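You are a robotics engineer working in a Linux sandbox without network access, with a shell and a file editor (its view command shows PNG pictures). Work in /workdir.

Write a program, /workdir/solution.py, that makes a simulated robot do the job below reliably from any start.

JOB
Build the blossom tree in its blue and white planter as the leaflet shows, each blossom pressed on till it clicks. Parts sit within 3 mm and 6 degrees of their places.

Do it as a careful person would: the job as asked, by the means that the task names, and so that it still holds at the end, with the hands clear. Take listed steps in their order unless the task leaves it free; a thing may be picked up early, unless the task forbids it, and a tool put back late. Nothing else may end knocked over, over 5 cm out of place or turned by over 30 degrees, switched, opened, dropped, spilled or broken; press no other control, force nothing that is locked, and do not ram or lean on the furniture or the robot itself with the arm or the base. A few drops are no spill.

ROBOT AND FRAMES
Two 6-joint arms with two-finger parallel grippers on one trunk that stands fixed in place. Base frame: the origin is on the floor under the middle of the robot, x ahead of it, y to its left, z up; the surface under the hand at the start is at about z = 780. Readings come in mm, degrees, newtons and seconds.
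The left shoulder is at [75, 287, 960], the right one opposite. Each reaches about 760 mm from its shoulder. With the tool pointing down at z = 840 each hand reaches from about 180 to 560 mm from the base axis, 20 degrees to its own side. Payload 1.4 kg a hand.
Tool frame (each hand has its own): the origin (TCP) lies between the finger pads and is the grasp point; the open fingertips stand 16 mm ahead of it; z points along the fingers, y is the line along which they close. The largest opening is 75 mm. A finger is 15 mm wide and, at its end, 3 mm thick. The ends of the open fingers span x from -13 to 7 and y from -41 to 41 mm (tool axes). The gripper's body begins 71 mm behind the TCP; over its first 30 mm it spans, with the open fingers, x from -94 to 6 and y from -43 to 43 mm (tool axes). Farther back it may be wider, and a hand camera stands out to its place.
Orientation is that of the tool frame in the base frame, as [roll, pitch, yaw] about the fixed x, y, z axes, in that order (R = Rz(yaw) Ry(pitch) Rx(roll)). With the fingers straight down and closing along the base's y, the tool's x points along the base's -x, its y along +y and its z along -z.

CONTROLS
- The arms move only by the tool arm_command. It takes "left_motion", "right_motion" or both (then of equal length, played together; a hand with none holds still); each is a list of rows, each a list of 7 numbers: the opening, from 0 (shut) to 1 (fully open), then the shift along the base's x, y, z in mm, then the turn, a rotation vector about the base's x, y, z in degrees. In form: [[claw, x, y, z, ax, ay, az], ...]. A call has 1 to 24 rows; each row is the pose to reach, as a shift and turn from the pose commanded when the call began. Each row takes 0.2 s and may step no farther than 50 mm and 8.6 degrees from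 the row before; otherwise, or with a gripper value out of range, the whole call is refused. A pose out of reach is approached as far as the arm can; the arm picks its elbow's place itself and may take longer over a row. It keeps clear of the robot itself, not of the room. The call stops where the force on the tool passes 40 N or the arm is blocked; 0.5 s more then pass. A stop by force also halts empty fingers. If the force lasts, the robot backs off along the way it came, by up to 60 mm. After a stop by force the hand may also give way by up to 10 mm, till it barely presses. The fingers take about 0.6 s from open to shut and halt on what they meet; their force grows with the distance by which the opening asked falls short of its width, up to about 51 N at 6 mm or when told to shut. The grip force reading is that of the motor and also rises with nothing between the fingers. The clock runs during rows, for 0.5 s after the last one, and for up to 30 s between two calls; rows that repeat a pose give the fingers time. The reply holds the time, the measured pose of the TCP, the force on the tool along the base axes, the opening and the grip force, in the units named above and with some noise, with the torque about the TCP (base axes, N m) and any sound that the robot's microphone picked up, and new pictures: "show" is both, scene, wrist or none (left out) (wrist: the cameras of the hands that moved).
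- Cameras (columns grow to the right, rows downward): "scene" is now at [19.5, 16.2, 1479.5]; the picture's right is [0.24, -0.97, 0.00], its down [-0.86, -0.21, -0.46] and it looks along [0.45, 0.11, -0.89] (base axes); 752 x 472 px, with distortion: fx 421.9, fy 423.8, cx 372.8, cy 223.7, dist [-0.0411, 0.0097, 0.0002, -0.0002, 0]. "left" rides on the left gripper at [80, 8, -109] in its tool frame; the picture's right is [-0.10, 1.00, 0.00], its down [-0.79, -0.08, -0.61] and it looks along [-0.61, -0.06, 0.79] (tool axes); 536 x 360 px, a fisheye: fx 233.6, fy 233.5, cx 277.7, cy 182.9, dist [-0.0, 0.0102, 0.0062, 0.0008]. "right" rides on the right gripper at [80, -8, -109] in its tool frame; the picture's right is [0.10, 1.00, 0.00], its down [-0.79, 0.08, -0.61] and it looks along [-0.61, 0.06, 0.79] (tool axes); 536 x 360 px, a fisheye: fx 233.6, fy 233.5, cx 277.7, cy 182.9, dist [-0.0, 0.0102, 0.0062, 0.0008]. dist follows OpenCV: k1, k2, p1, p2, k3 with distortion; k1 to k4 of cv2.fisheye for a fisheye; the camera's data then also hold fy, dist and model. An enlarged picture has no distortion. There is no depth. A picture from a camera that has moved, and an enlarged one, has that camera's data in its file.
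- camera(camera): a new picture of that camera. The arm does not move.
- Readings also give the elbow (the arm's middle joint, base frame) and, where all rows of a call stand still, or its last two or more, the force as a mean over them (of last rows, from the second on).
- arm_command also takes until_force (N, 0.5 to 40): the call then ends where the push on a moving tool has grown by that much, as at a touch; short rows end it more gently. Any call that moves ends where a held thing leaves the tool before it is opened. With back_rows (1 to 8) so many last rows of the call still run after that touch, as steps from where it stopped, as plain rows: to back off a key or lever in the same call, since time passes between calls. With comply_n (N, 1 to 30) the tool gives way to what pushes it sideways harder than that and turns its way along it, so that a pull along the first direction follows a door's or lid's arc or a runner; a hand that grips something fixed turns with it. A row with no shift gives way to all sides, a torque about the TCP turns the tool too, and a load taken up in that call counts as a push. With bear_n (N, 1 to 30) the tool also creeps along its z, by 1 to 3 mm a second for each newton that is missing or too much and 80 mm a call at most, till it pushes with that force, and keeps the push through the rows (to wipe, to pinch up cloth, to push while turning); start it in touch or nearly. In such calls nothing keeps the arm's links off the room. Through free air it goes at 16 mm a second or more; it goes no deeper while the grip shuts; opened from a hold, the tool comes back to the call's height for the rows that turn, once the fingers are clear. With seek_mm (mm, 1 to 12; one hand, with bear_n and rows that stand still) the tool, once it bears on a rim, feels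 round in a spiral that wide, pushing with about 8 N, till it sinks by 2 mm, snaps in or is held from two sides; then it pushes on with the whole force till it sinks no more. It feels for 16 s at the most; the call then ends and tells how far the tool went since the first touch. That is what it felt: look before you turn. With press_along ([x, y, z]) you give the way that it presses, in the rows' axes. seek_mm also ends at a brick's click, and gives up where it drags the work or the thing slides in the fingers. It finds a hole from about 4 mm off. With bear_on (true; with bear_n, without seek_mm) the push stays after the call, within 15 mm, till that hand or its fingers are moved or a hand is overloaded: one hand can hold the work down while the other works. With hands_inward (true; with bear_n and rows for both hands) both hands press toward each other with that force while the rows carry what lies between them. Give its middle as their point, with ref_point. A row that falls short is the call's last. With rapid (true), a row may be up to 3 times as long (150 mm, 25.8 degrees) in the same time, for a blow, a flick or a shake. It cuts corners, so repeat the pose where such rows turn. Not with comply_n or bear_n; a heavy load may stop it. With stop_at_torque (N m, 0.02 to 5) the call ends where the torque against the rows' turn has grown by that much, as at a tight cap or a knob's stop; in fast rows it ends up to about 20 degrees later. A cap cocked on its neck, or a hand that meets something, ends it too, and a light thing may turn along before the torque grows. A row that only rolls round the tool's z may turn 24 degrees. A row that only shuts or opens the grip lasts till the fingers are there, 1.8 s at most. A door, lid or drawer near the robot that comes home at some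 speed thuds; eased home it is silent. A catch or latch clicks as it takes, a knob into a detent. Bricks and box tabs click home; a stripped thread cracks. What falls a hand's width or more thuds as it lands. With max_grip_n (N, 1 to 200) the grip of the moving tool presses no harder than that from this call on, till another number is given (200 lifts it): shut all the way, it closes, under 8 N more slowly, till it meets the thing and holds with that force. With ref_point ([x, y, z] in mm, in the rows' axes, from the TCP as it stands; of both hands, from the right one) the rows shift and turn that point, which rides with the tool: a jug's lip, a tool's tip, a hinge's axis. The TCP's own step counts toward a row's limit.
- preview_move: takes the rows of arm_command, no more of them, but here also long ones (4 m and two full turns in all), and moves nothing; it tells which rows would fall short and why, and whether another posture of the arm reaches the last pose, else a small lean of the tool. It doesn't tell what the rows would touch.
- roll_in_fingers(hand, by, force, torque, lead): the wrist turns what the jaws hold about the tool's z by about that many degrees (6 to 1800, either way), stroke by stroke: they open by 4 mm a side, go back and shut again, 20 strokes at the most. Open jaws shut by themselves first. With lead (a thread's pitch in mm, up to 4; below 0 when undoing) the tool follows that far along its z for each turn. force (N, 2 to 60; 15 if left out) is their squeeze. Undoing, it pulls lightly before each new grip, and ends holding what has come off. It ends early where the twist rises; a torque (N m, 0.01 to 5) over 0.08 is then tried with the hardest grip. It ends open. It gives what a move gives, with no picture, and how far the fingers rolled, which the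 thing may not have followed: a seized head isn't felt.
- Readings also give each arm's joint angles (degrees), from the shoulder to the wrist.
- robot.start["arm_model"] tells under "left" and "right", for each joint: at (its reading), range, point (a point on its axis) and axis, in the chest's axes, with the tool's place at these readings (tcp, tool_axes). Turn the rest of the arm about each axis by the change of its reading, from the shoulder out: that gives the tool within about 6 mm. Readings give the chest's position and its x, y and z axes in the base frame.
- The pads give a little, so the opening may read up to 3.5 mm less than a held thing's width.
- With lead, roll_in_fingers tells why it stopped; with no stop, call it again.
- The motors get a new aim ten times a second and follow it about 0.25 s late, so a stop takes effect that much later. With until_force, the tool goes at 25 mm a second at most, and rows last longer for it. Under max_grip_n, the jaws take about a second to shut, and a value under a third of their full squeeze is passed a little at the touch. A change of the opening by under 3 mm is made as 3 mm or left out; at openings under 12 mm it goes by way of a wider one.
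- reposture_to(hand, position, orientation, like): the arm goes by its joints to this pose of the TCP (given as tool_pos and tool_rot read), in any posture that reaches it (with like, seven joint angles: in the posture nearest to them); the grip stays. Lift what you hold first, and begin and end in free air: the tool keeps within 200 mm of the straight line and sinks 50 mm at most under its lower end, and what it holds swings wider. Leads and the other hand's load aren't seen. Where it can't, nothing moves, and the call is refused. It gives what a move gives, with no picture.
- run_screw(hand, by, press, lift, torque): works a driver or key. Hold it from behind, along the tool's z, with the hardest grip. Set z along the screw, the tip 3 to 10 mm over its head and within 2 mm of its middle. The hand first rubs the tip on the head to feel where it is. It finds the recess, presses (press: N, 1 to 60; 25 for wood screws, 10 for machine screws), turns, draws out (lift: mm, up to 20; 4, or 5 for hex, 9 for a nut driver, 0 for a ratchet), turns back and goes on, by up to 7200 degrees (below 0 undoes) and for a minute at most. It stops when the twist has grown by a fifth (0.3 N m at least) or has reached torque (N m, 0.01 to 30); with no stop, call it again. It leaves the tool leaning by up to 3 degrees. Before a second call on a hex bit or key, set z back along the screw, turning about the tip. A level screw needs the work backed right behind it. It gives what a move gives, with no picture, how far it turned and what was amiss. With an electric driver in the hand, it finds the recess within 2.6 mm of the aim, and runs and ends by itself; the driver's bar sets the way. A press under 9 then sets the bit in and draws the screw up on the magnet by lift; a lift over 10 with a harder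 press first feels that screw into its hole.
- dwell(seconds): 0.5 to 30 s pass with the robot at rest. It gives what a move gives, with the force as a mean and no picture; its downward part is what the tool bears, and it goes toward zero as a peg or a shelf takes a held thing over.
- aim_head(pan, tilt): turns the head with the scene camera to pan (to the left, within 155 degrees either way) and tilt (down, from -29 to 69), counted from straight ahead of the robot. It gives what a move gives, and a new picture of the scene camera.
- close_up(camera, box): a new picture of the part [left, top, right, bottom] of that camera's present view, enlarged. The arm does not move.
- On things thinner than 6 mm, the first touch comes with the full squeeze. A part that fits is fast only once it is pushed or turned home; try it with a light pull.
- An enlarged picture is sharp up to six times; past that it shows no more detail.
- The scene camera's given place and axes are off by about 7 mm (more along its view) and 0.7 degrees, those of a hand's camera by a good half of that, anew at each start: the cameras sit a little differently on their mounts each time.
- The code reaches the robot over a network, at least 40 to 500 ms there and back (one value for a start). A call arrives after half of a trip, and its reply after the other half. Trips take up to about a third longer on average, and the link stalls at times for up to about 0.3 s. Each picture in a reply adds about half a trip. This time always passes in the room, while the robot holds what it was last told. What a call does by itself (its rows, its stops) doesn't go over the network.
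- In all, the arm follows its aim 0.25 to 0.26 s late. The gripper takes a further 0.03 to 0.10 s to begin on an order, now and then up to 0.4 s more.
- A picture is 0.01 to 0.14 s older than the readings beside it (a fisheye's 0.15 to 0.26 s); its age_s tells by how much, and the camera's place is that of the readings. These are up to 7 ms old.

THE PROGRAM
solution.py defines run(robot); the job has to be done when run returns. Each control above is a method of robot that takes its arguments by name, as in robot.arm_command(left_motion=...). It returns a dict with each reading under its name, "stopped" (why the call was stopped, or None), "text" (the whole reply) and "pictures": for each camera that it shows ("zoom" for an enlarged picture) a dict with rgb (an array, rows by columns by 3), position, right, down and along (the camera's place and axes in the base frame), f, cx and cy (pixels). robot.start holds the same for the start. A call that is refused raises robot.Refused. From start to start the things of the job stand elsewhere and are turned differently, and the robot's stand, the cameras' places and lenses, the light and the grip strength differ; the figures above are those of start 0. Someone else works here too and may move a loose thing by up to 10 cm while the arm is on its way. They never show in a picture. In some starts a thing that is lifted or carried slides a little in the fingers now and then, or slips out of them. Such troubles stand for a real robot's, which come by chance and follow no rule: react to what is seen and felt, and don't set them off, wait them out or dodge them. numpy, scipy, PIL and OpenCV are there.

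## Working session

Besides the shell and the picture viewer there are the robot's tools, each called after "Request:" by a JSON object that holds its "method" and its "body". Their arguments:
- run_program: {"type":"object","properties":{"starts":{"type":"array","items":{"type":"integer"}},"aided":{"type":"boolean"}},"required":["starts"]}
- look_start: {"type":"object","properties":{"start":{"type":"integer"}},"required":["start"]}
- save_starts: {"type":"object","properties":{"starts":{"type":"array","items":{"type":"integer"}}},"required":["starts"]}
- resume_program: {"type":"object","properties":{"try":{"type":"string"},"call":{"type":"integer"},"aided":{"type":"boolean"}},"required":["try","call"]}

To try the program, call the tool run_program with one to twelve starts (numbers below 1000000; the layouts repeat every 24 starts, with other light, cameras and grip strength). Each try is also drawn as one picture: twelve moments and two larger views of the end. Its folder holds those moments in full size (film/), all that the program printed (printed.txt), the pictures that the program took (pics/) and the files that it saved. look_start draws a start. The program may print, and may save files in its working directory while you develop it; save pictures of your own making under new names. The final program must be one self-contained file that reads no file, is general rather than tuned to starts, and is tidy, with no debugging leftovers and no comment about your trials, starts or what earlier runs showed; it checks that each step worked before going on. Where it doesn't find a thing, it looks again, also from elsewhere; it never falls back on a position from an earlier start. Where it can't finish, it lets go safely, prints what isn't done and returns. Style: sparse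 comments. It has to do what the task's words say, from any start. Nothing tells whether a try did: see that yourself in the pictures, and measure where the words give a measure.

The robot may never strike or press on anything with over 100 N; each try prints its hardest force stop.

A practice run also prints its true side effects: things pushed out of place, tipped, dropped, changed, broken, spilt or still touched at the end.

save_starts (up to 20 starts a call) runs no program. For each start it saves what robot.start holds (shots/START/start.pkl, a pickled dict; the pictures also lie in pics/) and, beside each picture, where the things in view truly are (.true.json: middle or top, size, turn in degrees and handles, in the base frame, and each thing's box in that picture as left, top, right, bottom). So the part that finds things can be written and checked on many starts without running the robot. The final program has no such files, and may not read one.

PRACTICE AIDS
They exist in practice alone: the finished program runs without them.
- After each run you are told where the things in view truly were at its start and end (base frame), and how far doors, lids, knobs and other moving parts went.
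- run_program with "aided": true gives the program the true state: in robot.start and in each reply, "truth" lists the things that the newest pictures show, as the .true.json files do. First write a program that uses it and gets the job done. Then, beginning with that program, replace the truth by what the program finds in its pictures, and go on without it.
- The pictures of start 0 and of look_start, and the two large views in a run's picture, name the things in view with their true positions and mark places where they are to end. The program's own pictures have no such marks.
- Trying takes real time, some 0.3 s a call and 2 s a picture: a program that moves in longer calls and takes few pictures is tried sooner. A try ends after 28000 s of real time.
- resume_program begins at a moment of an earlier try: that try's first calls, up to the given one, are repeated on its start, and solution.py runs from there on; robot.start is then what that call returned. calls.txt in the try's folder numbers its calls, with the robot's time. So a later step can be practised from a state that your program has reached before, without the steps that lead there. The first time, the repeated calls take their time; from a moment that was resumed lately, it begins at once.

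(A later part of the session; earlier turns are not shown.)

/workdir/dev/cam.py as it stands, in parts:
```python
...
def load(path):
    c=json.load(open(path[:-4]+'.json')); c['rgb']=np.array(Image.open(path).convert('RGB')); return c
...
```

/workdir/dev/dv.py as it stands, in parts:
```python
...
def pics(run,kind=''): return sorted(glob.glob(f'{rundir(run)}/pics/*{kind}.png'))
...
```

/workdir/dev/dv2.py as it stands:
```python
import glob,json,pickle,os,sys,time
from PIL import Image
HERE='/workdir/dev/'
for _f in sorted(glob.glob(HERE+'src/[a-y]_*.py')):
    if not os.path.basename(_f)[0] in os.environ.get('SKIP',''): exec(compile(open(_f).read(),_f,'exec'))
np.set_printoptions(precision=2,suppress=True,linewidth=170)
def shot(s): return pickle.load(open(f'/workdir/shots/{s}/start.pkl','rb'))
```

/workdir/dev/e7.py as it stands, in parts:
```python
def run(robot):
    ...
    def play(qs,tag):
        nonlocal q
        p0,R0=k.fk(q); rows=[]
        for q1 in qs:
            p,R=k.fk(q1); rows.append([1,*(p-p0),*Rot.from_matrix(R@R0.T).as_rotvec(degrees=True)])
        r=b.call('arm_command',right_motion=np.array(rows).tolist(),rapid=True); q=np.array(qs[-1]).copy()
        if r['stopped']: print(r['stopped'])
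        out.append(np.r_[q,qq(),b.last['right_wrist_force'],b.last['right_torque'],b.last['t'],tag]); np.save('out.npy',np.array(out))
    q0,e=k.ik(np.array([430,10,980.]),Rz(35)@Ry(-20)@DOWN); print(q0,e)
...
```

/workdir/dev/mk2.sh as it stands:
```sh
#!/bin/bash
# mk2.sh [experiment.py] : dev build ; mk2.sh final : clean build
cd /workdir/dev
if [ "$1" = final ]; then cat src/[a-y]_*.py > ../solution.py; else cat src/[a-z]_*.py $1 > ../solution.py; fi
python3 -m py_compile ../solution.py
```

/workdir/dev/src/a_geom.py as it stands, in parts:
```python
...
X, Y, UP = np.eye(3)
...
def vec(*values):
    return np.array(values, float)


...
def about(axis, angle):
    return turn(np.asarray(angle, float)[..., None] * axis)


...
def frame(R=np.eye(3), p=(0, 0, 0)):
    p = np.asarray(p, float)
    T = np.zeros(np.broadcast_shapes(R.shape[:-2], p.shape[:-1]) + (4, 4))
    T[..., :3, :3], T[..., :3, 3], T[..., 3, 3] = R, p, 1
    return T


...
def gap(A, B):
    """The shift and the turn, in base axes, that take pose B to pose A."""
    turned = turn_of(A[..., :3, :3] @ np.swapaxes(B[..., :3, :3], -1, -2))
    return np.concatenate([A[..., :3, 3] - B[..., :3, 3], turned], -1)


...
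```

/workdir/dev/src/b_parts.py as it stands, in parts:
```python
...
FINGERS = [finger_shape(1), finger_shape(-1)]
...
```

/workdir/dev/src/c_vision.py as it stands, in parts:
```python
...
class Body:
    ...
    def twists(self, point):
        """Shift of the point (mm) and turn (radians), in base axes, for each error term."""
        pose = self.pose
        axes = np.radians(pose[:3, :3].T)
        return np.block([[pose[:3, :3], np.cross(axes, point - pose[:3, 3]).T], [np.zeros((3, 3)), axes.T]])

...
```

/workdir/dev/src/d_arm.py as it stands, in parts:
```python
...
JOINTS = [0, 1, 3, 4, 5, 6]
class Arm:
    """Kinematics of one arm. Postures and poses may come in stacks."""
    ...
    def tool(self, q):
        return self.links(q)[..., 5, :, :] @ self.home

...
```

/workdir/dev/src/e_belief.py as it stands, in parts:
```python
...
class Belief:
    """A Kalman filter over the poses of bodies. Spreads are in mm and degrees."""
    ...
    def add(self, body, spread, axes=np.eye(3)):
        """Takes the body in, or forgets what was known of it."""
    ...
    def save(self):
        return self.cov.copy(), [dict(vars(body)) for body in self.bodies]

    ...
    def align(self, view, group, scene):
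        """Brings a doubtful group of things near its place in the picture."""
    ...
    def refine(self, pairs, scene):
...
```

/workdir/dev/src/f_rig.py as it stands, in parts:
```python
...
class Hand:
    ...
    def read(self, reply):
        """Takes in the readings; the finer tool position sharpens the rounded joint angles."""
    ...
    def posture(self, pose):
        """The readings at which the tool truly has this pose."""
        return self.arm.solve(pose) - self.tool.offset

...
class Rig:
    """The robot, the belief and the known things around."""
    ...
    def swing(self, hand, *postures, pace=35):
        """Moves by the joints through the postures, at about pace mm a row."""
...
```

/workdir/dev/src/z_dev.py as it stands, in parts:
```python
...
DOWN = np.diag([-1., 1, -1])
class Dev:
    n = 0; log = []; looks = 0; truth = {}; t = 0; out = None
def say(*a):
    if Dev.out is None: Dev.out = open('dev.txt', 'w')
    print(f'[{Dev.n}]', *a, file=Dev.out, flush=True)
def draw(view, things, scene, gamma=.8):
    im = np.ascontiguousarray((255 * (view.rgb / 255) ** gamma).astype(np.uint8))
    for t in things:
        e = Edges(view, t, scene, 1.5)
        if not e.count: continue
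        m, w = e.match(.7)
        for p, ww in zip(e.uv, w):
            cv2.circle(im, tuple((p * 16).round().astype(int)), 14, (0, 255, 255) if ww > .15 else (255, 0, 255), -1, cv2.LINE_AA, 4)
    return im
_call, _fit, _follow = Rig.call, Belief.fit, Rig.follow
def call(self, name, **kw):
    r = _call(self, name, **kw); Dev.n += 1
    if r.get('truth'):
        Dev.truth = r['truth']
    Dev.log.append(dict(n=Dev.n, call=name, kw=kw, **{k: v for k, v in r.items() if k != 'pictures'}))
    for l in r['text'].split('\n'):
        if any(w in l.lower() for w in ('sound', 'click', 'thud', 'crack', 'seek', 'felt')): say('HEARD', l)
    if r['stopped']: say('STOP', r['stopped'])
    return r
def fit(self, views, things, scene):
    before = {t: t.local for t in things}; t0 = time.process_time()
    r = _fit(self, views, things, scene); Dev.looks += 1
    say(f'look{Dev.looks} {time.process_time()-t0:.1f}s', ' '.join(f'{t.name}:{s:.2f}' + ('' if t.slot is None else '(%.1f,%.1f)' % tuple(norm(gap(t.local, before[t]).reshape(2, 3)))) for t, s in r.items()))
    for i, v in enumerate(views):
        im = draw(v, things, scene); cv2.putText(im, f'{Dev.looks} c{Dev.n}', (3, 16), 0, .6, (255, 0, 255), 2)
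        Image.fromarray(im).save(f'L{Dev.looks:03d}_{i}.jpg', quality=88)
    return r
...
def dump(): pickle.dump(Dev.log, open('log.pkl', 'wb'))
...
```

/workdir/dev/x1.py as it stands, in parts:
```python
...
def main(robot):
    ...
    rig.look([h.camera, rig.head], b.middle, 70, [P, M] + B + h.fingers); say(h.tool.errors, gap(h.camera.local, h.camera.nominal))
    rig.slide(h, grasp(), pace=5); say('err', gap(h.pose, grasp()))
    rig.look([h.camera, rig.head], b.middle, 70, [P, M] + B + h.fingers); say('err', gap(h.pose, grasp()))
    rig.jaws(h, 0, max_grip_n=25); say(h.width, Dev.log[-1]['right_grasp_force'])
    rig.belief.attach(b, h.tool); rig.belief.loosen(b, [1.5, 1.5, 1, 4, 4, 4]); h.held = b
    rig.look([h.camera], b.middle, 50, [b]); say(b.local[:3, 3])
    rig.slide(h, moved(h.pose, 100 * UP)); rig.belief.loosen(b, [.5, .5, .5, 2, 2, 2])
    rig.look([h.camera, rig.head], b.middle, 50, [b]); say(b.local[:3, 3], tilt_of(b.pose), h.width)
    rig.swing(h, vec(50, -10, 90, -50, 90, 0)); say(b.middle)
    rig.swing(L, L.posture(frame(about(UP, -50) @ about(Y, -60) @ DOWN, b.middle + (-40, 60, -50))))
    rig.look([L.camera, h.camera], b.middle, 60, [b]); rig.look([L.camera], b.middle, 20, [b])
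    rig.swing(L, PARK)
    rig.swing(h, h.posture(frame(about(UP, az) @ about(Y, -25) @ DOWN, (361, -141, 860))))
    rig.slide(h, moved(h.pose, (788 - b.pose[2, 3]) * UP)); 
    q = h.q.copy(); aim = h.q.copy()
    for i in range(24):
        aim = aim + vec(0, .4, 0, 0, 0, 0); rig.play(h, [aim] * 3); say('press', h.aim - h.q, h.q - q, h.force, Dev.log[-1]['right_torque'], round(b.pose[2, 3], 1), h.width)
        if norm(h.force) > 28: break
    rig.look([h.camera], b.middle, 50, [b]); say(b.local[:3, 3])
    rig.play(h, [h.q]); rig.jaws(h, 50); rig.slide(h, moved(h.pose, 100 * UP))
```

Request:
{"method": "run_program", "body": {"starts": [1], "aided": true}}

```text
start 1: the program crashed; ended at 44 s after 21 calls; force stops 0; side effects: tree blossom5 is still touched; picture: runs/016_start1/film.png
truly, at the start (base frame, mm): planter middle [525.0, 1.0, 806.0], turned -96.0 degrees; moss plate middle [379.0, 59.0, 801.0], turned -73.0 degrees; tree trunk middle [499.0, 330.0, 878.0], turned -102.0 degrees; lucky envelope middle [477.0, 221.0, 846.0], turned -102.0 degrees; long branch middle [404.0, 406.0, 837.0], turned -102.0 degrees; short branch middle [373.0, 284.0, 831.0], turned -102.0 degrees; blossom middle [386.0, -87.0, 790.0], turned 91.0 degrees; blossom middle [406.0, -296.0, 798.0], turned 59.0 degrees; blossom middle [332.0, -315.0, 790.0], turned -179.0 degrees; blossom middle [495.0, -147.0, 790.0], turned 35.0 degrees; blossom middle [361.0, -141.0, 790.0], turned 99.0 degrees; blossom middle [513.0, -257.0, 798.0], turned 177.0 degrees; branch rack middle [443.0, 330.0, 804.0], turned -102.0 degrees; blossom board middle [461.0, -251.0, 786.0], turned -90.0 degrees; parcel middle [645.0, 60.0, 805.0], turned -90.0 degrees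; parcel middle [645.0, -80.0, 810.0], turned -90.0 degrees
truly, at the end (base frame, mm): planter middle [525.0, 1.0, 806.0], turned -96.0 degrees; moss plate middle [379.0, 59.0, 801.0], turned -73.0 degrees; tree trunk middle [499.0, 330.0, 878.0], turned -102.0 degrees; lucky envelope middle [477.0, 221.0, 846.0], turned -102.0 degrees; long branch middle [404.0, 406.0, 837.0], turned -102.0 degrees; short branch middle [373.0, 284.0, 831.0], turned -102.0 degrees; blossom middle [386.0, -87.0, 790.0], turned 91.0 degrees; blossom middle [406.0, -296.0, 798.0], turned 59.0 degrees; blossom middle [332.0, -315.0, 790.0], turned -179.0 degrees; blossom middle [495.0, -147.0, 790.0], turned 35.0 degrees; blossom middle [312.0, -6.0, 1494.0], turned 163.0 degrees; blossom middle [513.0, -257.0, 798.0], turned 177.0 degrees; branch rack middle [443.0, 330.0, 804.0], turned -102.0 degrees; ink pad middle [480.0, 560.0, 788.0], turned -90.0 degrees; thank-you card middle [360.0, 600.0, 780.0], turned -90.0 degrees; rubber stamp middle [520.0, 670.0, 819.0], turned -90.0 degrees
  r = _umath_linalg.det(a, signature=signature)
Traceback (most recent call last):
  File "solution.py", line 946, in run
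    try: main(robot)
         ~~~~^^^^^^^
  File "solution.py", line 974, in main
    rig.swing(L, L.posture(frame(about(UP, -50) @ about(Y, -60) @ DOWN, b.middle + (-40, 60, -50))))
    ~~~~~~~~~^^^^^^^^^^^^^^^^^^^^^^^^^^^^^^^^^^^^^^^^^^^^^^^^^^^^^^^^^^^^^^^^^^^^^^^^^^^^^^^^^^^^^^^
  File "solution.py", line 868, in swing
    step = gap(hand.arm.tool(q), hand.arm.tool(path[-1]))
  File "solution.py", line 85, in gap
    turned = turn_of(A[..., :3, :3] @ np.swapaxes(B[..., :3, :3], -1, -2))
  File "solution.py", line 40, in turn_of
    return np.degrees(Rotation.from_matrix(R.reshape(-1, 3, 3)).as_rotvec()).reshape(R.shape[:-1])
                      ~~~~~~~~~~~~~~~~~~~~^^^^^^^^^^^^^^^^^^^^^
  File "scipy/spatial/transform/_rotation.pyx", line 1159, in scipy.spatial.transform._rotation.Rotation.from_matrix
numpy.linalg.LinAlgError: SVD did not converge
```

```bash
cd /workdir; cat runs/016*/dev.txt
```

```text
[0] look1 0.1s finger:0.80 finger:0.85
[1] [-0.2  -0.42 -0.6   0.65  0.8  -0.2 ]
[1] look2 0.0s finger:0.44 finger:0.70
[2] [-0.07 -0.48 -0.42  0.37 -0.26 -0.01]
[4] look3 0.2s planter:0.97(4.8,0.5) moss plate:0.96(4.4,0.6) blossom:1.00(3.8,0.3) blossom:0.91(5.5,0.2) blossom:0.97(3.5,0.5)
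[5] look4 0.1s planter:0.96(1.4,0.1) blossom:1.00(1.2,0.1) blossom:0.90(3.7,0.4) blossom:0.91(1.9,0.2) blossom:0.91(1.0,0.1) blossom:0.97(1.2,0.1) blossom:0.93(4.4,0.7)
[7] look5 0.4s planter:0.93(1.9,0.1) moss plate:0.94(2.0,0.1) blossom:0.80(2.2,0.1) blossom:0.88(2.3,0.1) blossom:0.88(2.2,0.1) finger:0.79 finger:0.00
[7] [-2.24  0.76 -1.44  3.9  -1.03  0.36 -0.12  0.04 -0.08  0.21 -0.06  0.02] [ 0.17 -1.32  2.96 -0.33  0.25 -0.18]
[11] look6 0.4s planter:0.92(0.4,0.1) moss plate:0.84(0.9,0.2) blossom:0.94(0.5,0.0) blossom:0.88(0.5,0.0) blossom:0.85(0.6,0.1) finger:0.71 finger:0.00
[11] [-2.1   1.01 -1.46  3.64 -0.9   0.65 -0.14  0.08 -0.   -0.   -0.14  0.05] [ 0.69 -1.57  2.78 -0.49  0.13 -0.15]
[12] err [ 0.05 -1.25 -0.21 -0.28  0.4  -0.01]
[14] look7 0.4s planter:0.97(0.3,0.0) moss plate:0.89(0.2,0.0) blossom:0.96(0.3,0.1) blossom:0.88(0.3,0.1) blossom:0.93(0.3,0.0) finger:0.73 finger:0.00
[14] err [-0.23  0.27  0.09 -0.43  0.37  0.3 ]
[15] 30.8 26.4
[16] look8 0.0s blossom:0.91(0.6,0.3)
[16] [ 5.72  0.69 19.58]
[19] look9 0.0s blossom:0.91(0.1,0.3)
[19] [ 5.62  0.64 19.5 ] 0.4306316360862535 30.8
[21] [ 312.01  -12.02 1507.51]
```

```bash
cd /workdir/dev; cat > ov.py <<'EOF'
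import sys,glob,numpy as np,cv2
from PIL import Image
run=sorted(glob.glob(f'/workdir/runs/{int(sys.argv[1]):03d}_*'))[0]; cols=int(sys.argv[2]); sc=float(sys.argv[3])
fs=[]
for a in sys.argv[4:]:
    if a[0]=='p': fs+=sorted(glob.glob(f'{run}/pics/{int(a[1:]):03d}_*.png'))
    elif a[0]=='f': fs+=[sorted(glob.glob(f'{run}/film/*'))[int(a[1:])]]
    else:
        n,*i=a.split('_'); fs+=sorted(glob.glob(f'{run}/L{int(n):03d}_{i[0] if i else "*"}.jpg'))
ims=[np.array(Image.open(f).convert('RGB')) for f in fs]
if os:=__import__('os').environ.get('SQ'): ims=[i[:,(i.shape[1]-min(536,i.shape[1]))//2:][:,:536] for i in ims]
ims=[cv2.resize(i,None,fx=sc,fy=sc,interpolation=cv2.INTER_AREA) for i in ims]
h=max(i.shape[0] for i in ims);w=max(i.shape[1] for i in ims)
ims=[np.pad(i,((0,h-i.shape[0]),(0,w-i.shape[1]),(0,0))) for i in ims]
while len(ims)%cols: ims.append(ims[0]*0)
Image.fromarray(np.vstack([np.hstack(ims[i:i+cols]) for i in range(0,len(ims),cols)])).save('/workdir/dev/m.png')
EOF
SQ=1 python3 ov.py 16 3 .85 5 6 7 9
```

```text
(no output)
```

View /workdir/dev/m.png

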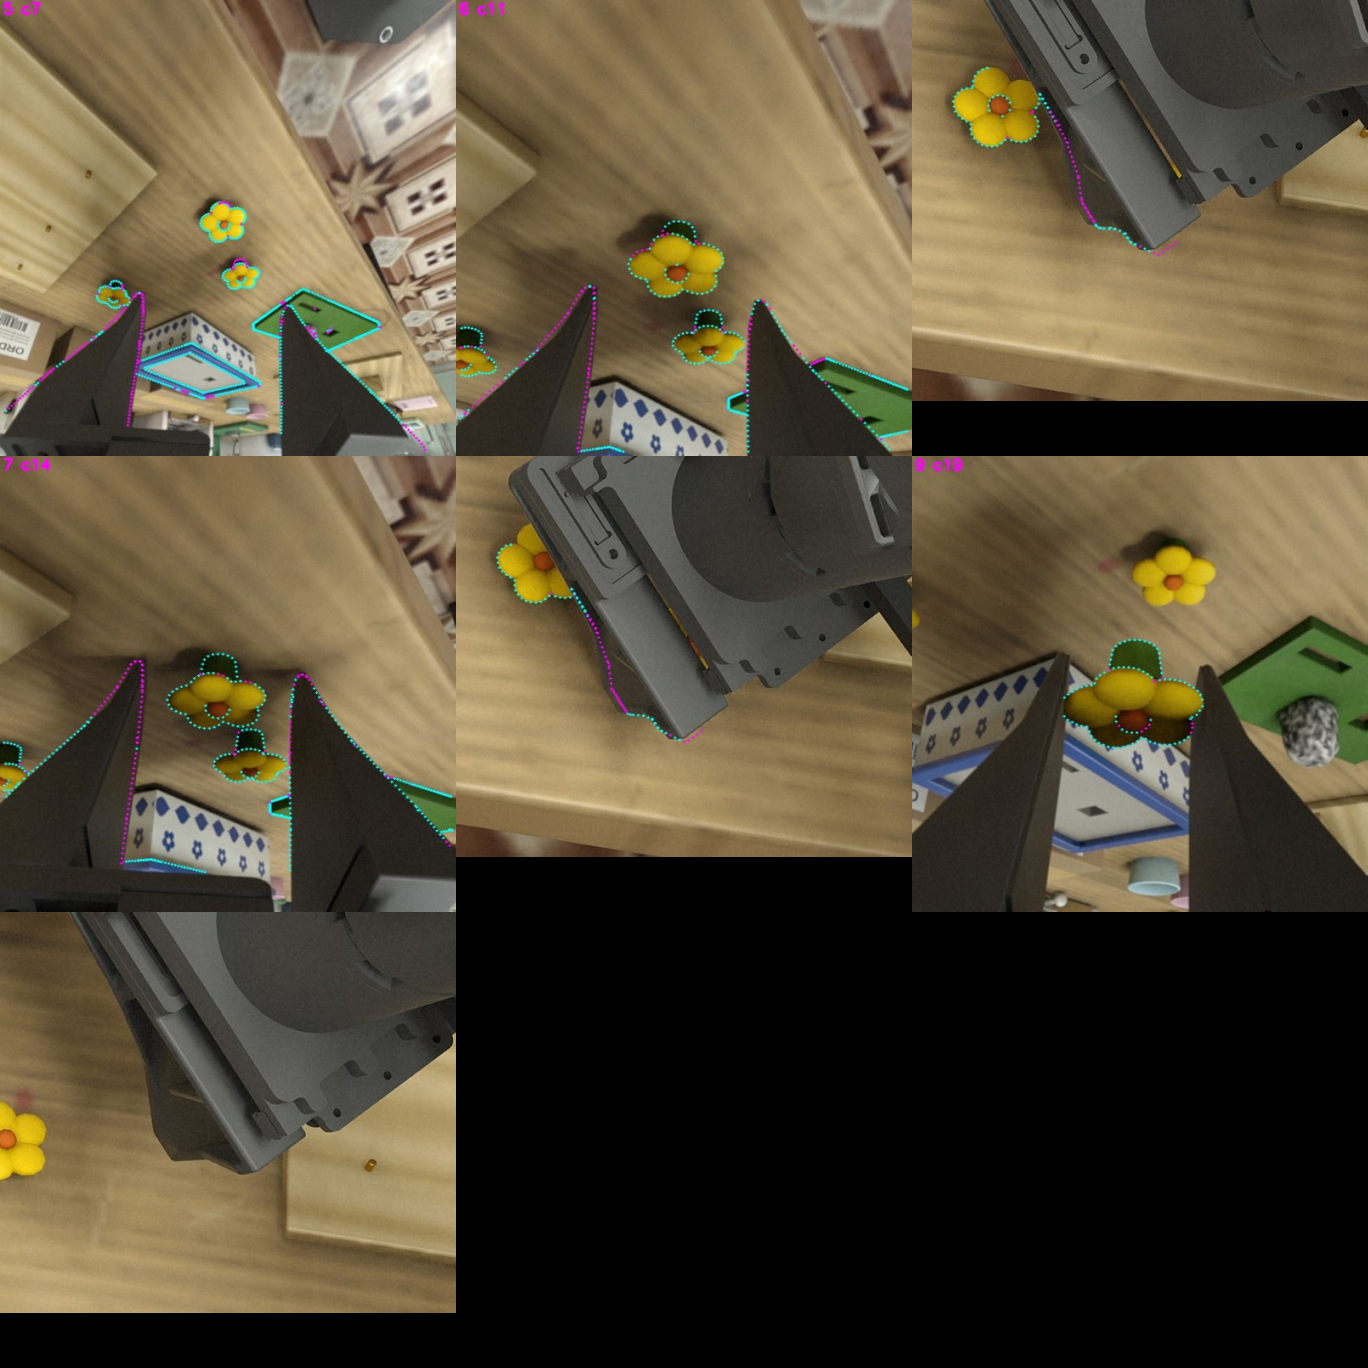

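```bash
cd /workdir/dev; python3 - <<'EOF'
s=open('src/z_dev.py').read()
s=s.replace("def draw(view",'''import io, glob, json
G = globals()
def freeze(obj, path, robot=None):
    named = {id(v): k for k, v in G.items() if isinstance(v, (Shape, type)) and not k.startswith('_') and getattr(v, '__module__', __name__) == __name__}
    named.update({id(f): i for i, f in enumerate(FINGERS)})
    class P(pickle.Pickler):
        def persistent_id(self, o):
            if id(o) in named: return ('g', named[id(o)])
            if o is Dev.robot and o is not None: return ('robot',)
            if isinstance(o, np.ndarray) and o.ndim == 3 and o.dtype == np.float32 and o.size > 1e5: return ('pic', Dev.pics.get(float(o[::37, ::41].sum(dtype=np.float64))), o.shape)
    with open(path, 'wb') as f: P(f).dump(obj)
def thaw(path, robot=None):
    files = sorted(glob.glob(os.path.dirname(path) + '/pics/*.png'))
    seen = {}
    class U(pickle.Unpickler):
        def persistent_load(self, k):
            if k[0] == 'g': return FINGERS[k[1]] if isinstance(k[1], int) else G[k[1]]
            if k[0] == 'robot': return robot
            if robot is None and k[1] is not None:
                for f in files[max(0, k[1] - 3):k[1] + 4] + files[::-1]:
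                    a = np.array(Image.open(f).convert('RGB')).astype(np.float32)
                    if float(a[::37, ::41].sum(dtype=np.float64)) == keys[k[1]]: return a
            return np.zeros(k[2], np.float32)
    keys = {v: k for k, v in pickle.load(open(os.path.dirname(path) + '/pics.pkl', 'rb')).items()}
    return U(open(path, 'rb')).load()
def note_pictures(r):
    for p in (r.get('pictures') or {}).values():
        Dev.pics.setdefault(float(np.asarray(p['rgb'], np.float32)[::37, ::41].sum(dtype=np.float64)), len(Dev.pics))
        pickle.dump(Dev.pics, open('pics.pkl', 'wb'))
_init = Rig.__init__
def init(self, robot):
    Dev.robot = robot; note_pictures(robot.start); Dev.truth = robot.start.get('truth'); _init(self, robot)
Rig.__init__ = init
def draw(view''')
s=s.replace("n = 0; log = [];","n = 0; log = []; pics = {}; robot = None;")
s=s.replace("Dev.n += 1\n","Dev.n += 1; note_pictures(r)\n")
s=s.replace("    r = _fit(self, views, things, scene); Dev.looks += 1","    freeze((self, views, things, scene), f'F{Dev.looks+1:03d}.pk')\n    r = _fit(self, views, things, scene); Dev.looks += 1")
open('src/z_dev.py','w').write(s)
s=open('x1.py').read()
s=s.replace("rig.swing(h, vec(50, -10, 90, -50, 90, 0)); say(b.middle)","rig.swing(h, h.posture(frame(about(UP, 50) @ about(Y, -75) @ DOWN, (400, 0, 1120)))); say(b.middle)")
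s=s.replace("about(UP, -50) @ about(Y, -60) @ DOWN, b.middle + (-40, 60, -50)","about(UP, -20) @ about(Y, -80) @ DOWN, b.middle + (30, 110, -40)")
open('x1.py','w').write(s)
s=open('dv2.py').read().replace('[a-y]_','[a-z]_')
s+='''
def rundir(n): return sorted(glob.glob(f'/workdir/runs/{n:03d}_*'))[0]
def look_of(run,n): return thaw(f'{rundir(run)}/F{n:03d}.pk')
def log_of(run): return pickle.load(open(rundir(run)+'/log.pkl','rb'))
def sheet(ims,cols,scale=1):
    if scale!=1: ims=[cv2.resize(i,None,fx=scale,fy=scale,interpolation=cv2.INTER_AREA) for i in ims]
    h=max(i.shape[0] for i in ims);w=max(i.shape[1] for i in ims)
    ims=[np.pad(i,((0,h-i.shape[0]),(0,w-i.shape[1]),(0,0))) for i in ims]
    while len(ims)%cols: ims.append(ims[0]*0)
    Image.fromarray(np.vstack([np.hstack(ims[i:i+cols]) for i in range(0,len(ims),cols)])).save(HERE+'m.png')
Belief.fit=_fit
Dev.out=sys.stdout
'''
open('dv2.py','w').write(s)
EOF
./mk2.sh x1.py
```

```text
(no output)
```

Request:
{"method": "run_program", "body": {"starts": [1], "aided": true}}

```text
start 1: the program ran to its end; ended at 97 s after 52 calls; force stops 0; side effects: none; picture: runs/017_start1/film.png
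truly, at the start (base frame, mm): planter middle [525.0, 1.0, 806.0], turned -96.0 degrees; moss plate middle [379.0, 59.0, 801.0], turned -73.0 degrees; tree trunk middle [499.0, 330.0, 878.0], turned -102.0 degrees; lucky envelope middle [477.0, 221.0, 846.0], turned -102.0 degrees; long branch middle [404.0, 406.0, 837.0], turned -102.0 degrees; short branch middle [373.0, 284.0, 831.0], turned -102.0 degrees; blossom middle [386.0, -87.0, 790.0], turned 91.0 degrees; blossom middle [406.0, -296.0, 798.0], turned 59.0 degrees; blossom middle [332.0, -315.0, 790.0], turned -179.0 degrees; blossom middle [495.0, -147.0, 790.0], turned 35.0 degrees; blossom middle [361.0, -141.0, 790.0], turned 99.0 degrees; blossom middle [513.0, -257.0, 798.0], turned 177.0 degrees; branch rack middle [443.0, 330.0, 804.0], turned -102.0 degrees; blossom board middle [461.0, -251.0, 786.0], turned -90.0 degrees; parcel middle [645.0, 60.0, 805.0], turned -90.0 degrees; parcel middle [645.0, -80.0, 810.0], turned -90.0 degrees
truly, at the end (base frame, mm): planter middle [525.0, 1.0, 806.0], turned -96.0 degrees; moss plate middle [379.0, 59.0, 801.0], turned -73.0 degrees; tree trunk middle [499.0, 330.0, 878.0], turned -102.0 degrees; lucky envelope middle [477.0, 221.0, 846.0], turned -102.0 degrees; long branch middle [404.0, 406.0, 837.0], turned -102.0 degrees; short branch middle [373.0, 284.0, 831.0], turned -102.0 degrees; blossom middle [386.0, -87.0, 790.0], turned 91.0 degrees; blossom middle [406.0, -296.0, 798.0], turned 59.0 degrees; blossom middle [332.0, -315.0, 790.0], turned -179.0 degrees; blossom middle [495.0, -147.0, 790.0], turned 35.0 degrees; blossom middle [364.0, -142.0, 790.0], turned 97.0 degrees; blossom middle [513.0, -257.0, 798.0], turned 177.0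 degrees; blossom board middle [461.0, -251.0, 786.0], turned -90.0 degrees; parcel middle [645.0, -80.0, 810.0], turned -90.0 degrees; parcel middle [645.0, -210.0, 815.0], turned -90.0 degrees; branch rack middle [443.0, 330.0, 804.0], turned -102.0 degrees
```

```bash
cd /workdir; tail -n +15 runs/017*/dev.txt; cd dev; SQ=1 python3 ov.py 17 3 .7 10 11
```

```text
[16] look8 0.1s blossom:0.88(0.5,0.3)
[16] [ 4.93  0.75 19.84]
[19] look9 0.0s blossom:0.88(0.1,0.3)
[19] [ 5.04  0.7  19.82] 0.4751728936374625 30.8
[20] [ 401.72    6.83 1109.26]
[23] look10 0.1s blossom:0.96(0.5,0.5)
[24] look11 0.0s blossom:0.93(0.0,0.1)
[28] press [-0.17  0.46  0.01  0.02 -0.02  0.01] [ 0.17 -0.06 -0.01 -0.02  0.02 -0.01] [-0.3 -0.2  1.3] [0.01, 0.01, 0.01] 787.6 30.8
[29] press [-0.17  0.83 -0.01  0.08 -0.01  0.  ] [ 0.17 -0.03  0.01 -0.08  0.01 -0.  ] [ 0.3 -0.5  0.7] [0.01, 0.03, 0.01] 787.4 30.8
[30] press [-0.04  0.95 -0.05  0.05  0.07  0.  ] [ 0.04  0.25  0.05 -0.05 -0.07 -0.  ] [-1.2 -0.1  1.6] [0.03, 0.03, -0.02] 785.7 30.8
[31] press [-0.1   1.09 -0.02  0.09  0.05  0.01] [ 0.1   0.51  0.02 -0.09 -0.05 -0.01] [-0.1 -0.5  1.2] [0.02, 0.01, 0.01] 784.4 30.8
[32] press [ 0.    0.95 -0.09  0.09  0.1  -0.  ] [-0.    1.05  0.09 -0.09 -0.1   0.  ] [-1.9 -1.1 -0.3] [-0.02, -0.03, -0.03] 781.0 30.8
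[33] press [-0.06  1.29 -0.1   0.1   0.08  0.  ] [ 0.06  1.11  0.1  -0.1  -0.08 -0.  ] [-1.4  0.2  2.1] [-0.01, 0.02, 0.02] 780.7 30.8
[34] press [-0.02  1.57 -0.1   0.21  0.11 -0.  ] [ 0.02  1.23  0.1  -0.21 -0.11  0.  ] [-2.1 -0.4  6. ] [-0.03, 0.04, 0.0] 780.1 30.8
[35] press [-0.09  1.9  -0.09  0.2   0.1   0.  ] [ 0.09  1.3   0.09 -0.2  -0.1  -0.  ] [-3.3 -1.9  6.1] [-0.04, -0.02, 0.01] 779.8 30.8
[36] press [-0.06  2.29 -0.09  0.21  0.08  0.01] [ 0.06  1.31  0.09 -0.21 -0.08 -0.01] [-3.4 -1.1  8. ] [-0.1, 0.01, -0.06] 779.7 30.8
[37] press [-0.07  2.64 -0.1   0.19  0.09  0.  ] [ 0.07  1.36  0.1  -0.19 -0.09 -0.  ] [-4.6 -2.2  9.7] [-0.05, 0.0, -0.03] 779.4 30.8
[38] press [-0.07  2.83  0.25 -0.24  0.19 -0.1 ] [ 0.07  1.57 -0.25  0.24 -0.19  0.1 ] [-5.6 -2.4 11.5] [-0.08, -0.04, -0.03] 779.2 30.8
[39] press [-0.13  3.1   0.47 -0.52  0.07 -0.09] [ 0.13  1.7  -0.47  0.52 -0.07  0.09] [-4.6 -1.9 12.3] [-0.1, -0.02, -0.03] 779.2 30.8
[40] press [-0.19  3.49  0.49 -0.51  0.1  -0.1 ] [ 0.19  1.71 -0.49  0.51 -0.1   0.1 ] [-4.1 -2.7 13.3] [-0.09, -0.03, -0.01] 779.2 30.8
[41] press [-0.15  3.8   0.51 -0.5   0.08 -0.09] [ 0.15  1.8  -0.51  0.5  -0.08  0.09] [-5.8 -3.4 15.8] [-0.12, -0.03, -0.09] 778.8 30.8
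[42] press [-0.09  3.93  0.94 -1.05  0.2  -0.1 ] [ 0.09  2.07 -0.94  1.05 -0.2   0.1 ] [-6.4 -1.7 18.2] [-0.13, -0.06, -0.06] 778.5 30.8
[43] press [-0.14  4.29  0.94 -1.04  0.22 -0.11] [ 0.14  2.11 -0.94  1.04 -0.22  0.11] [-6.7 -2.4 19.8] [-0.18, -0.05, -0.05] 778.3 30.8
[44] press [-0.11  4.64  0.96 -1.04  0.2  -0.1 ] [ 0.11  2.16 -0.96  1.04 -0.2   0.1 ] [-6.5 -2.4 20.1] [-0.16, 0.0, -0.08] 778.1 30.8
[45] press [-0.17  4.84  1.27 -1.44  0.19 -0.1 ] [ 0.17  2.36 -1.27  1.44 -0.19  0.1 ] [-7.5 -4.3 22.5] [-0.21, -0.08, -0.05] 778.0 30.8
[46] press [-0.17  5.19  1.32 -1.49  0.19 -0.1 ] [ 0.17  2.41 -1.32  1.49 -0.19  0.1 ] [-6.7 -3.  23. ] [-0.23, -0.06, -0.06] 777.8 30.8
[47] press [-0.09  5.49  1.48 -1.71  0.2  -0.1 ] [ 0.09  2.51 -1.48  1.71 -0.2   0.1 ] [-6.6 -4.  24.6] [-0.22, -0.08, -0.08] 777.7 30.8
[48] press [-0.07  5.76  1.49 -1.62  0.19 -0.1 ] [ 0.07  2.64 -1.49  1.62 -0.19  0.1 ] [-8.2 -3.8 27. ] [-0.25, -0.06, -0.09] 777.1 30.8
[49] look12 0.0s blossom:0.84(0.2,0.0)
[49] [ 4.84  0.73 19.96]
```

View /workdir/dev/m.png

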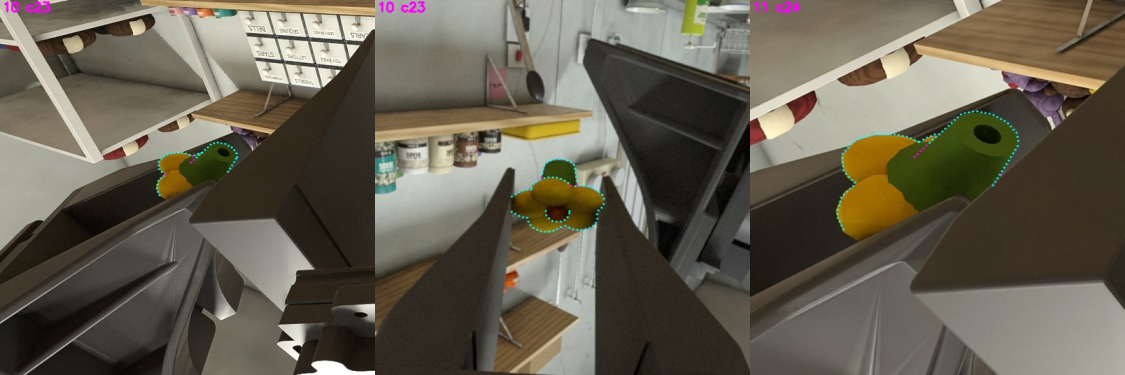

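```bash
cd /workdir/dev; cat > u1.py <<'EOF'
from dv2 import *
ims=[]
for n in (2,5,6,7):
    B,views,things,scene=look_of(17,n); v=views[0]; cam=v.parent
    f=[t for t in things if t.name=='finger']
    cam.local=cam.nominal; B.add(cam,[3,3,3,.3,.3,.3])
    B.align(v,f,scene); a=gap(cam.local,cam.nominal); s=B.refine([(v,t) for t in f],scene)
    print(n,a,gap(cam.local,cam.nominal),list(s.values()),np.sqrt(np.diag(B.cov)[cam.slot]))
    ims.append(draw(v,f,scene,.6)[-330:])
sheet(ims,2)
EOF
python3 u1.py
```

```text
2 [ 1.06 -0.6   1.6   0.01  0.05  0.01] [ 0.27 -1.18  3.28 -0.1   0.16 -0.17] [0.4, 0.7192982456140351] [0.67 0.46 0.32 0.2  0.24 0.16]
5 [ 1.61 -0.87  2.46  0.02  0.08  0.02] [ 1.74 -1.26  0.48 -0.18  0.08  0.04] [0.8454545454545455, 0.7155172413793104] [0.6  0.42 0.47 0.17 0.21 0.13]
6 [ 1.61 -0.18  2.38  0.01  0.08  0.  ] [ 2.06 -0.88  0.15 -0.12 -0.14 -0.04] [0.759493670886076, 0.8295454545454546] [0.55 0.43 0.59 0.18 0.2  0.14]
7 [ 1.58 -1.06  2.42  0.02  0.08  0.02] [ 1.83 -1.71  0.23 -0.17  0.09  0.  ] [0.7216494845360825, 0.826530612244898] [0.54 0.43 0.6  0.18 0.19 0.13]
```

View /workdir/dev/m.png

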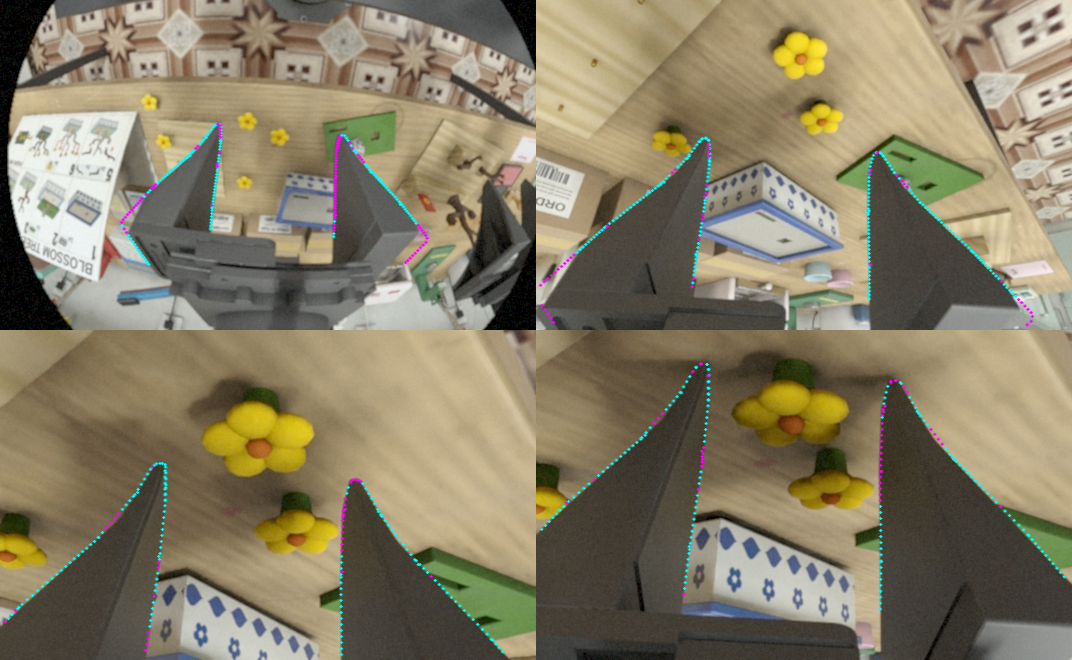

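```bash
cd /workdir/dev; cat > u2.py <<'EOF'
from dv2 import *
L=log_of(17); a=Arm(shot(1),'right')
import re
E=[l for l in open(rundir(17)+'/dev.txt') if 'press' in l]
D=[];T=[]
for l in E:
    n=int(l[1:l.index(']')]); d=np.array(re.findall(r'\[([^\]]*)\]',l)[1].split(),float); e=L[n-1]
    q=np.array(e['right_joint angles'])[JOINTS]; J=a.twists(q,a.tool(q)[:3,3])/np.radians(1); J[:3]/=1000
    t=J.T@np.r_[e['right_wrist_force'],e['right_torque']]; D.append(d);T.append(t)
print(q); print(np.c_[np.array(D)[::2,1:4],np.array(T)[::2,1:4]])
for e in L:
    if 'move' in e: print(e['n'],e['move'][0],e['move'][3]-e['move'][2],e['move'][5],(e['move'][2]-e['move'][1]).round())
EOF
python3 u2.py
```

```text
[ 27.9  18.9 128.3   8.9  84.  -16.8]
[[ 0.46  0.01  0.02 -0.37 -0.19 -0.  ]
 [ 0.95 -0.05  0.05 -0.35  0.05  0.16]
 [ 0.95 -0.09  0.09  0.42  0.95  0.52]
 [ 1.57 -0.1   0.21 -1.6  -0.61  0.13]
 [ 2.29 -0.09  0.21 -2.01 -0.49  0.36]
 [ 2.83  0.25 -0.24 -2.81 -0.35  0.69]
 [ 3.49  0.49 -0.51 -3.57 -1.26  0.32]
 [ 3.93  0.94 -1.05 -4.94 -1.81  0.41]
 [ 4.64  0.96 -1.04 -5.42 -2.03  0.46]
 [ 5.19  1.32 -1.49 -6.31 -2.54  0.41]
 [ 5.76  1.49 -1.62 -7.33 -2.77  0.61]]
1 left [-0.2  -0.42 -0.6   0.65  0.8  -0.2 ] [-1. -1.  1. -1.  1. -1.] [-47. -29.  14. -34.   1. -27.]
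2 right [-0.01 -0.76  0.03  0.   -0.24 -0.02] [-1. -1.  1. -1. -1. -1.] [-62. -32.  17. -35.  -0. -41.]
6 right [ 0.31  0.31 -0.   -0.2   0.16  0.02] [ 1.  1.  1. -1. -1. -1.] [ 46.  27.  20. -20.  -8. -17.]
9 right [ 0.2   0.24 -0.57  0.61  0.42  0.03] [ 1.  1.  1. -1.  1. -1.] [  2.   6.  10. -20.   1.  -0.]
12 right [-0.27 -0.2  -0.05  0.69 -0.1  -0.13] [-1.  1.  1. -1. -1. -1.] [-0.  4.  2. -6. -0. -0.]
17 right [-0.3   0.03  0.38  0.46 -0.2  -0.4 ] [-1. -1. -1.  1. -1. -1.] [  0. -12. -12.  24.   0.   0.]
20 right [ 0.17 -0.43  1.1   0.51  0.15 -0.1 ] [ 1. -1. -1. -1. -1.  1.] [ 11. -13.  -9. -30.  -5.  14.]
21 left [ 0.28  0.76 -0.95  1.18  0.28  0.07] [ 1.  1.  1. -1.  1.  1.] [ 50.   3.  34. -67.   9.   2.]
25 left [-0.03 -0.46  0.63 -0.3  -0.18 -0.2 ] [-1. -1. -1.  1. -1. -1.] [-50.  -3. -33.  66. -10.  -2.]
26 right [-0.06  0.2  -0.26  0.22  0.2  -0.05] [-1.  1.  1.  1.  1. -1.] [-12.  18.  12.  20.   5. -13.]
27 right [-0.1   0.34 -0.35  0.28  0.2   0.  ] [-1.  1.  1. -1.  1. -1.] [  0.   7.   5. -12.   0.   0.]
52 right [-0.32 -0.26  0.88 -0.1   0.41 -0.4 ] [-1. -1. -1.  1.  1. -1.] [  0. -11. -12.  23.   0.   0.]
```

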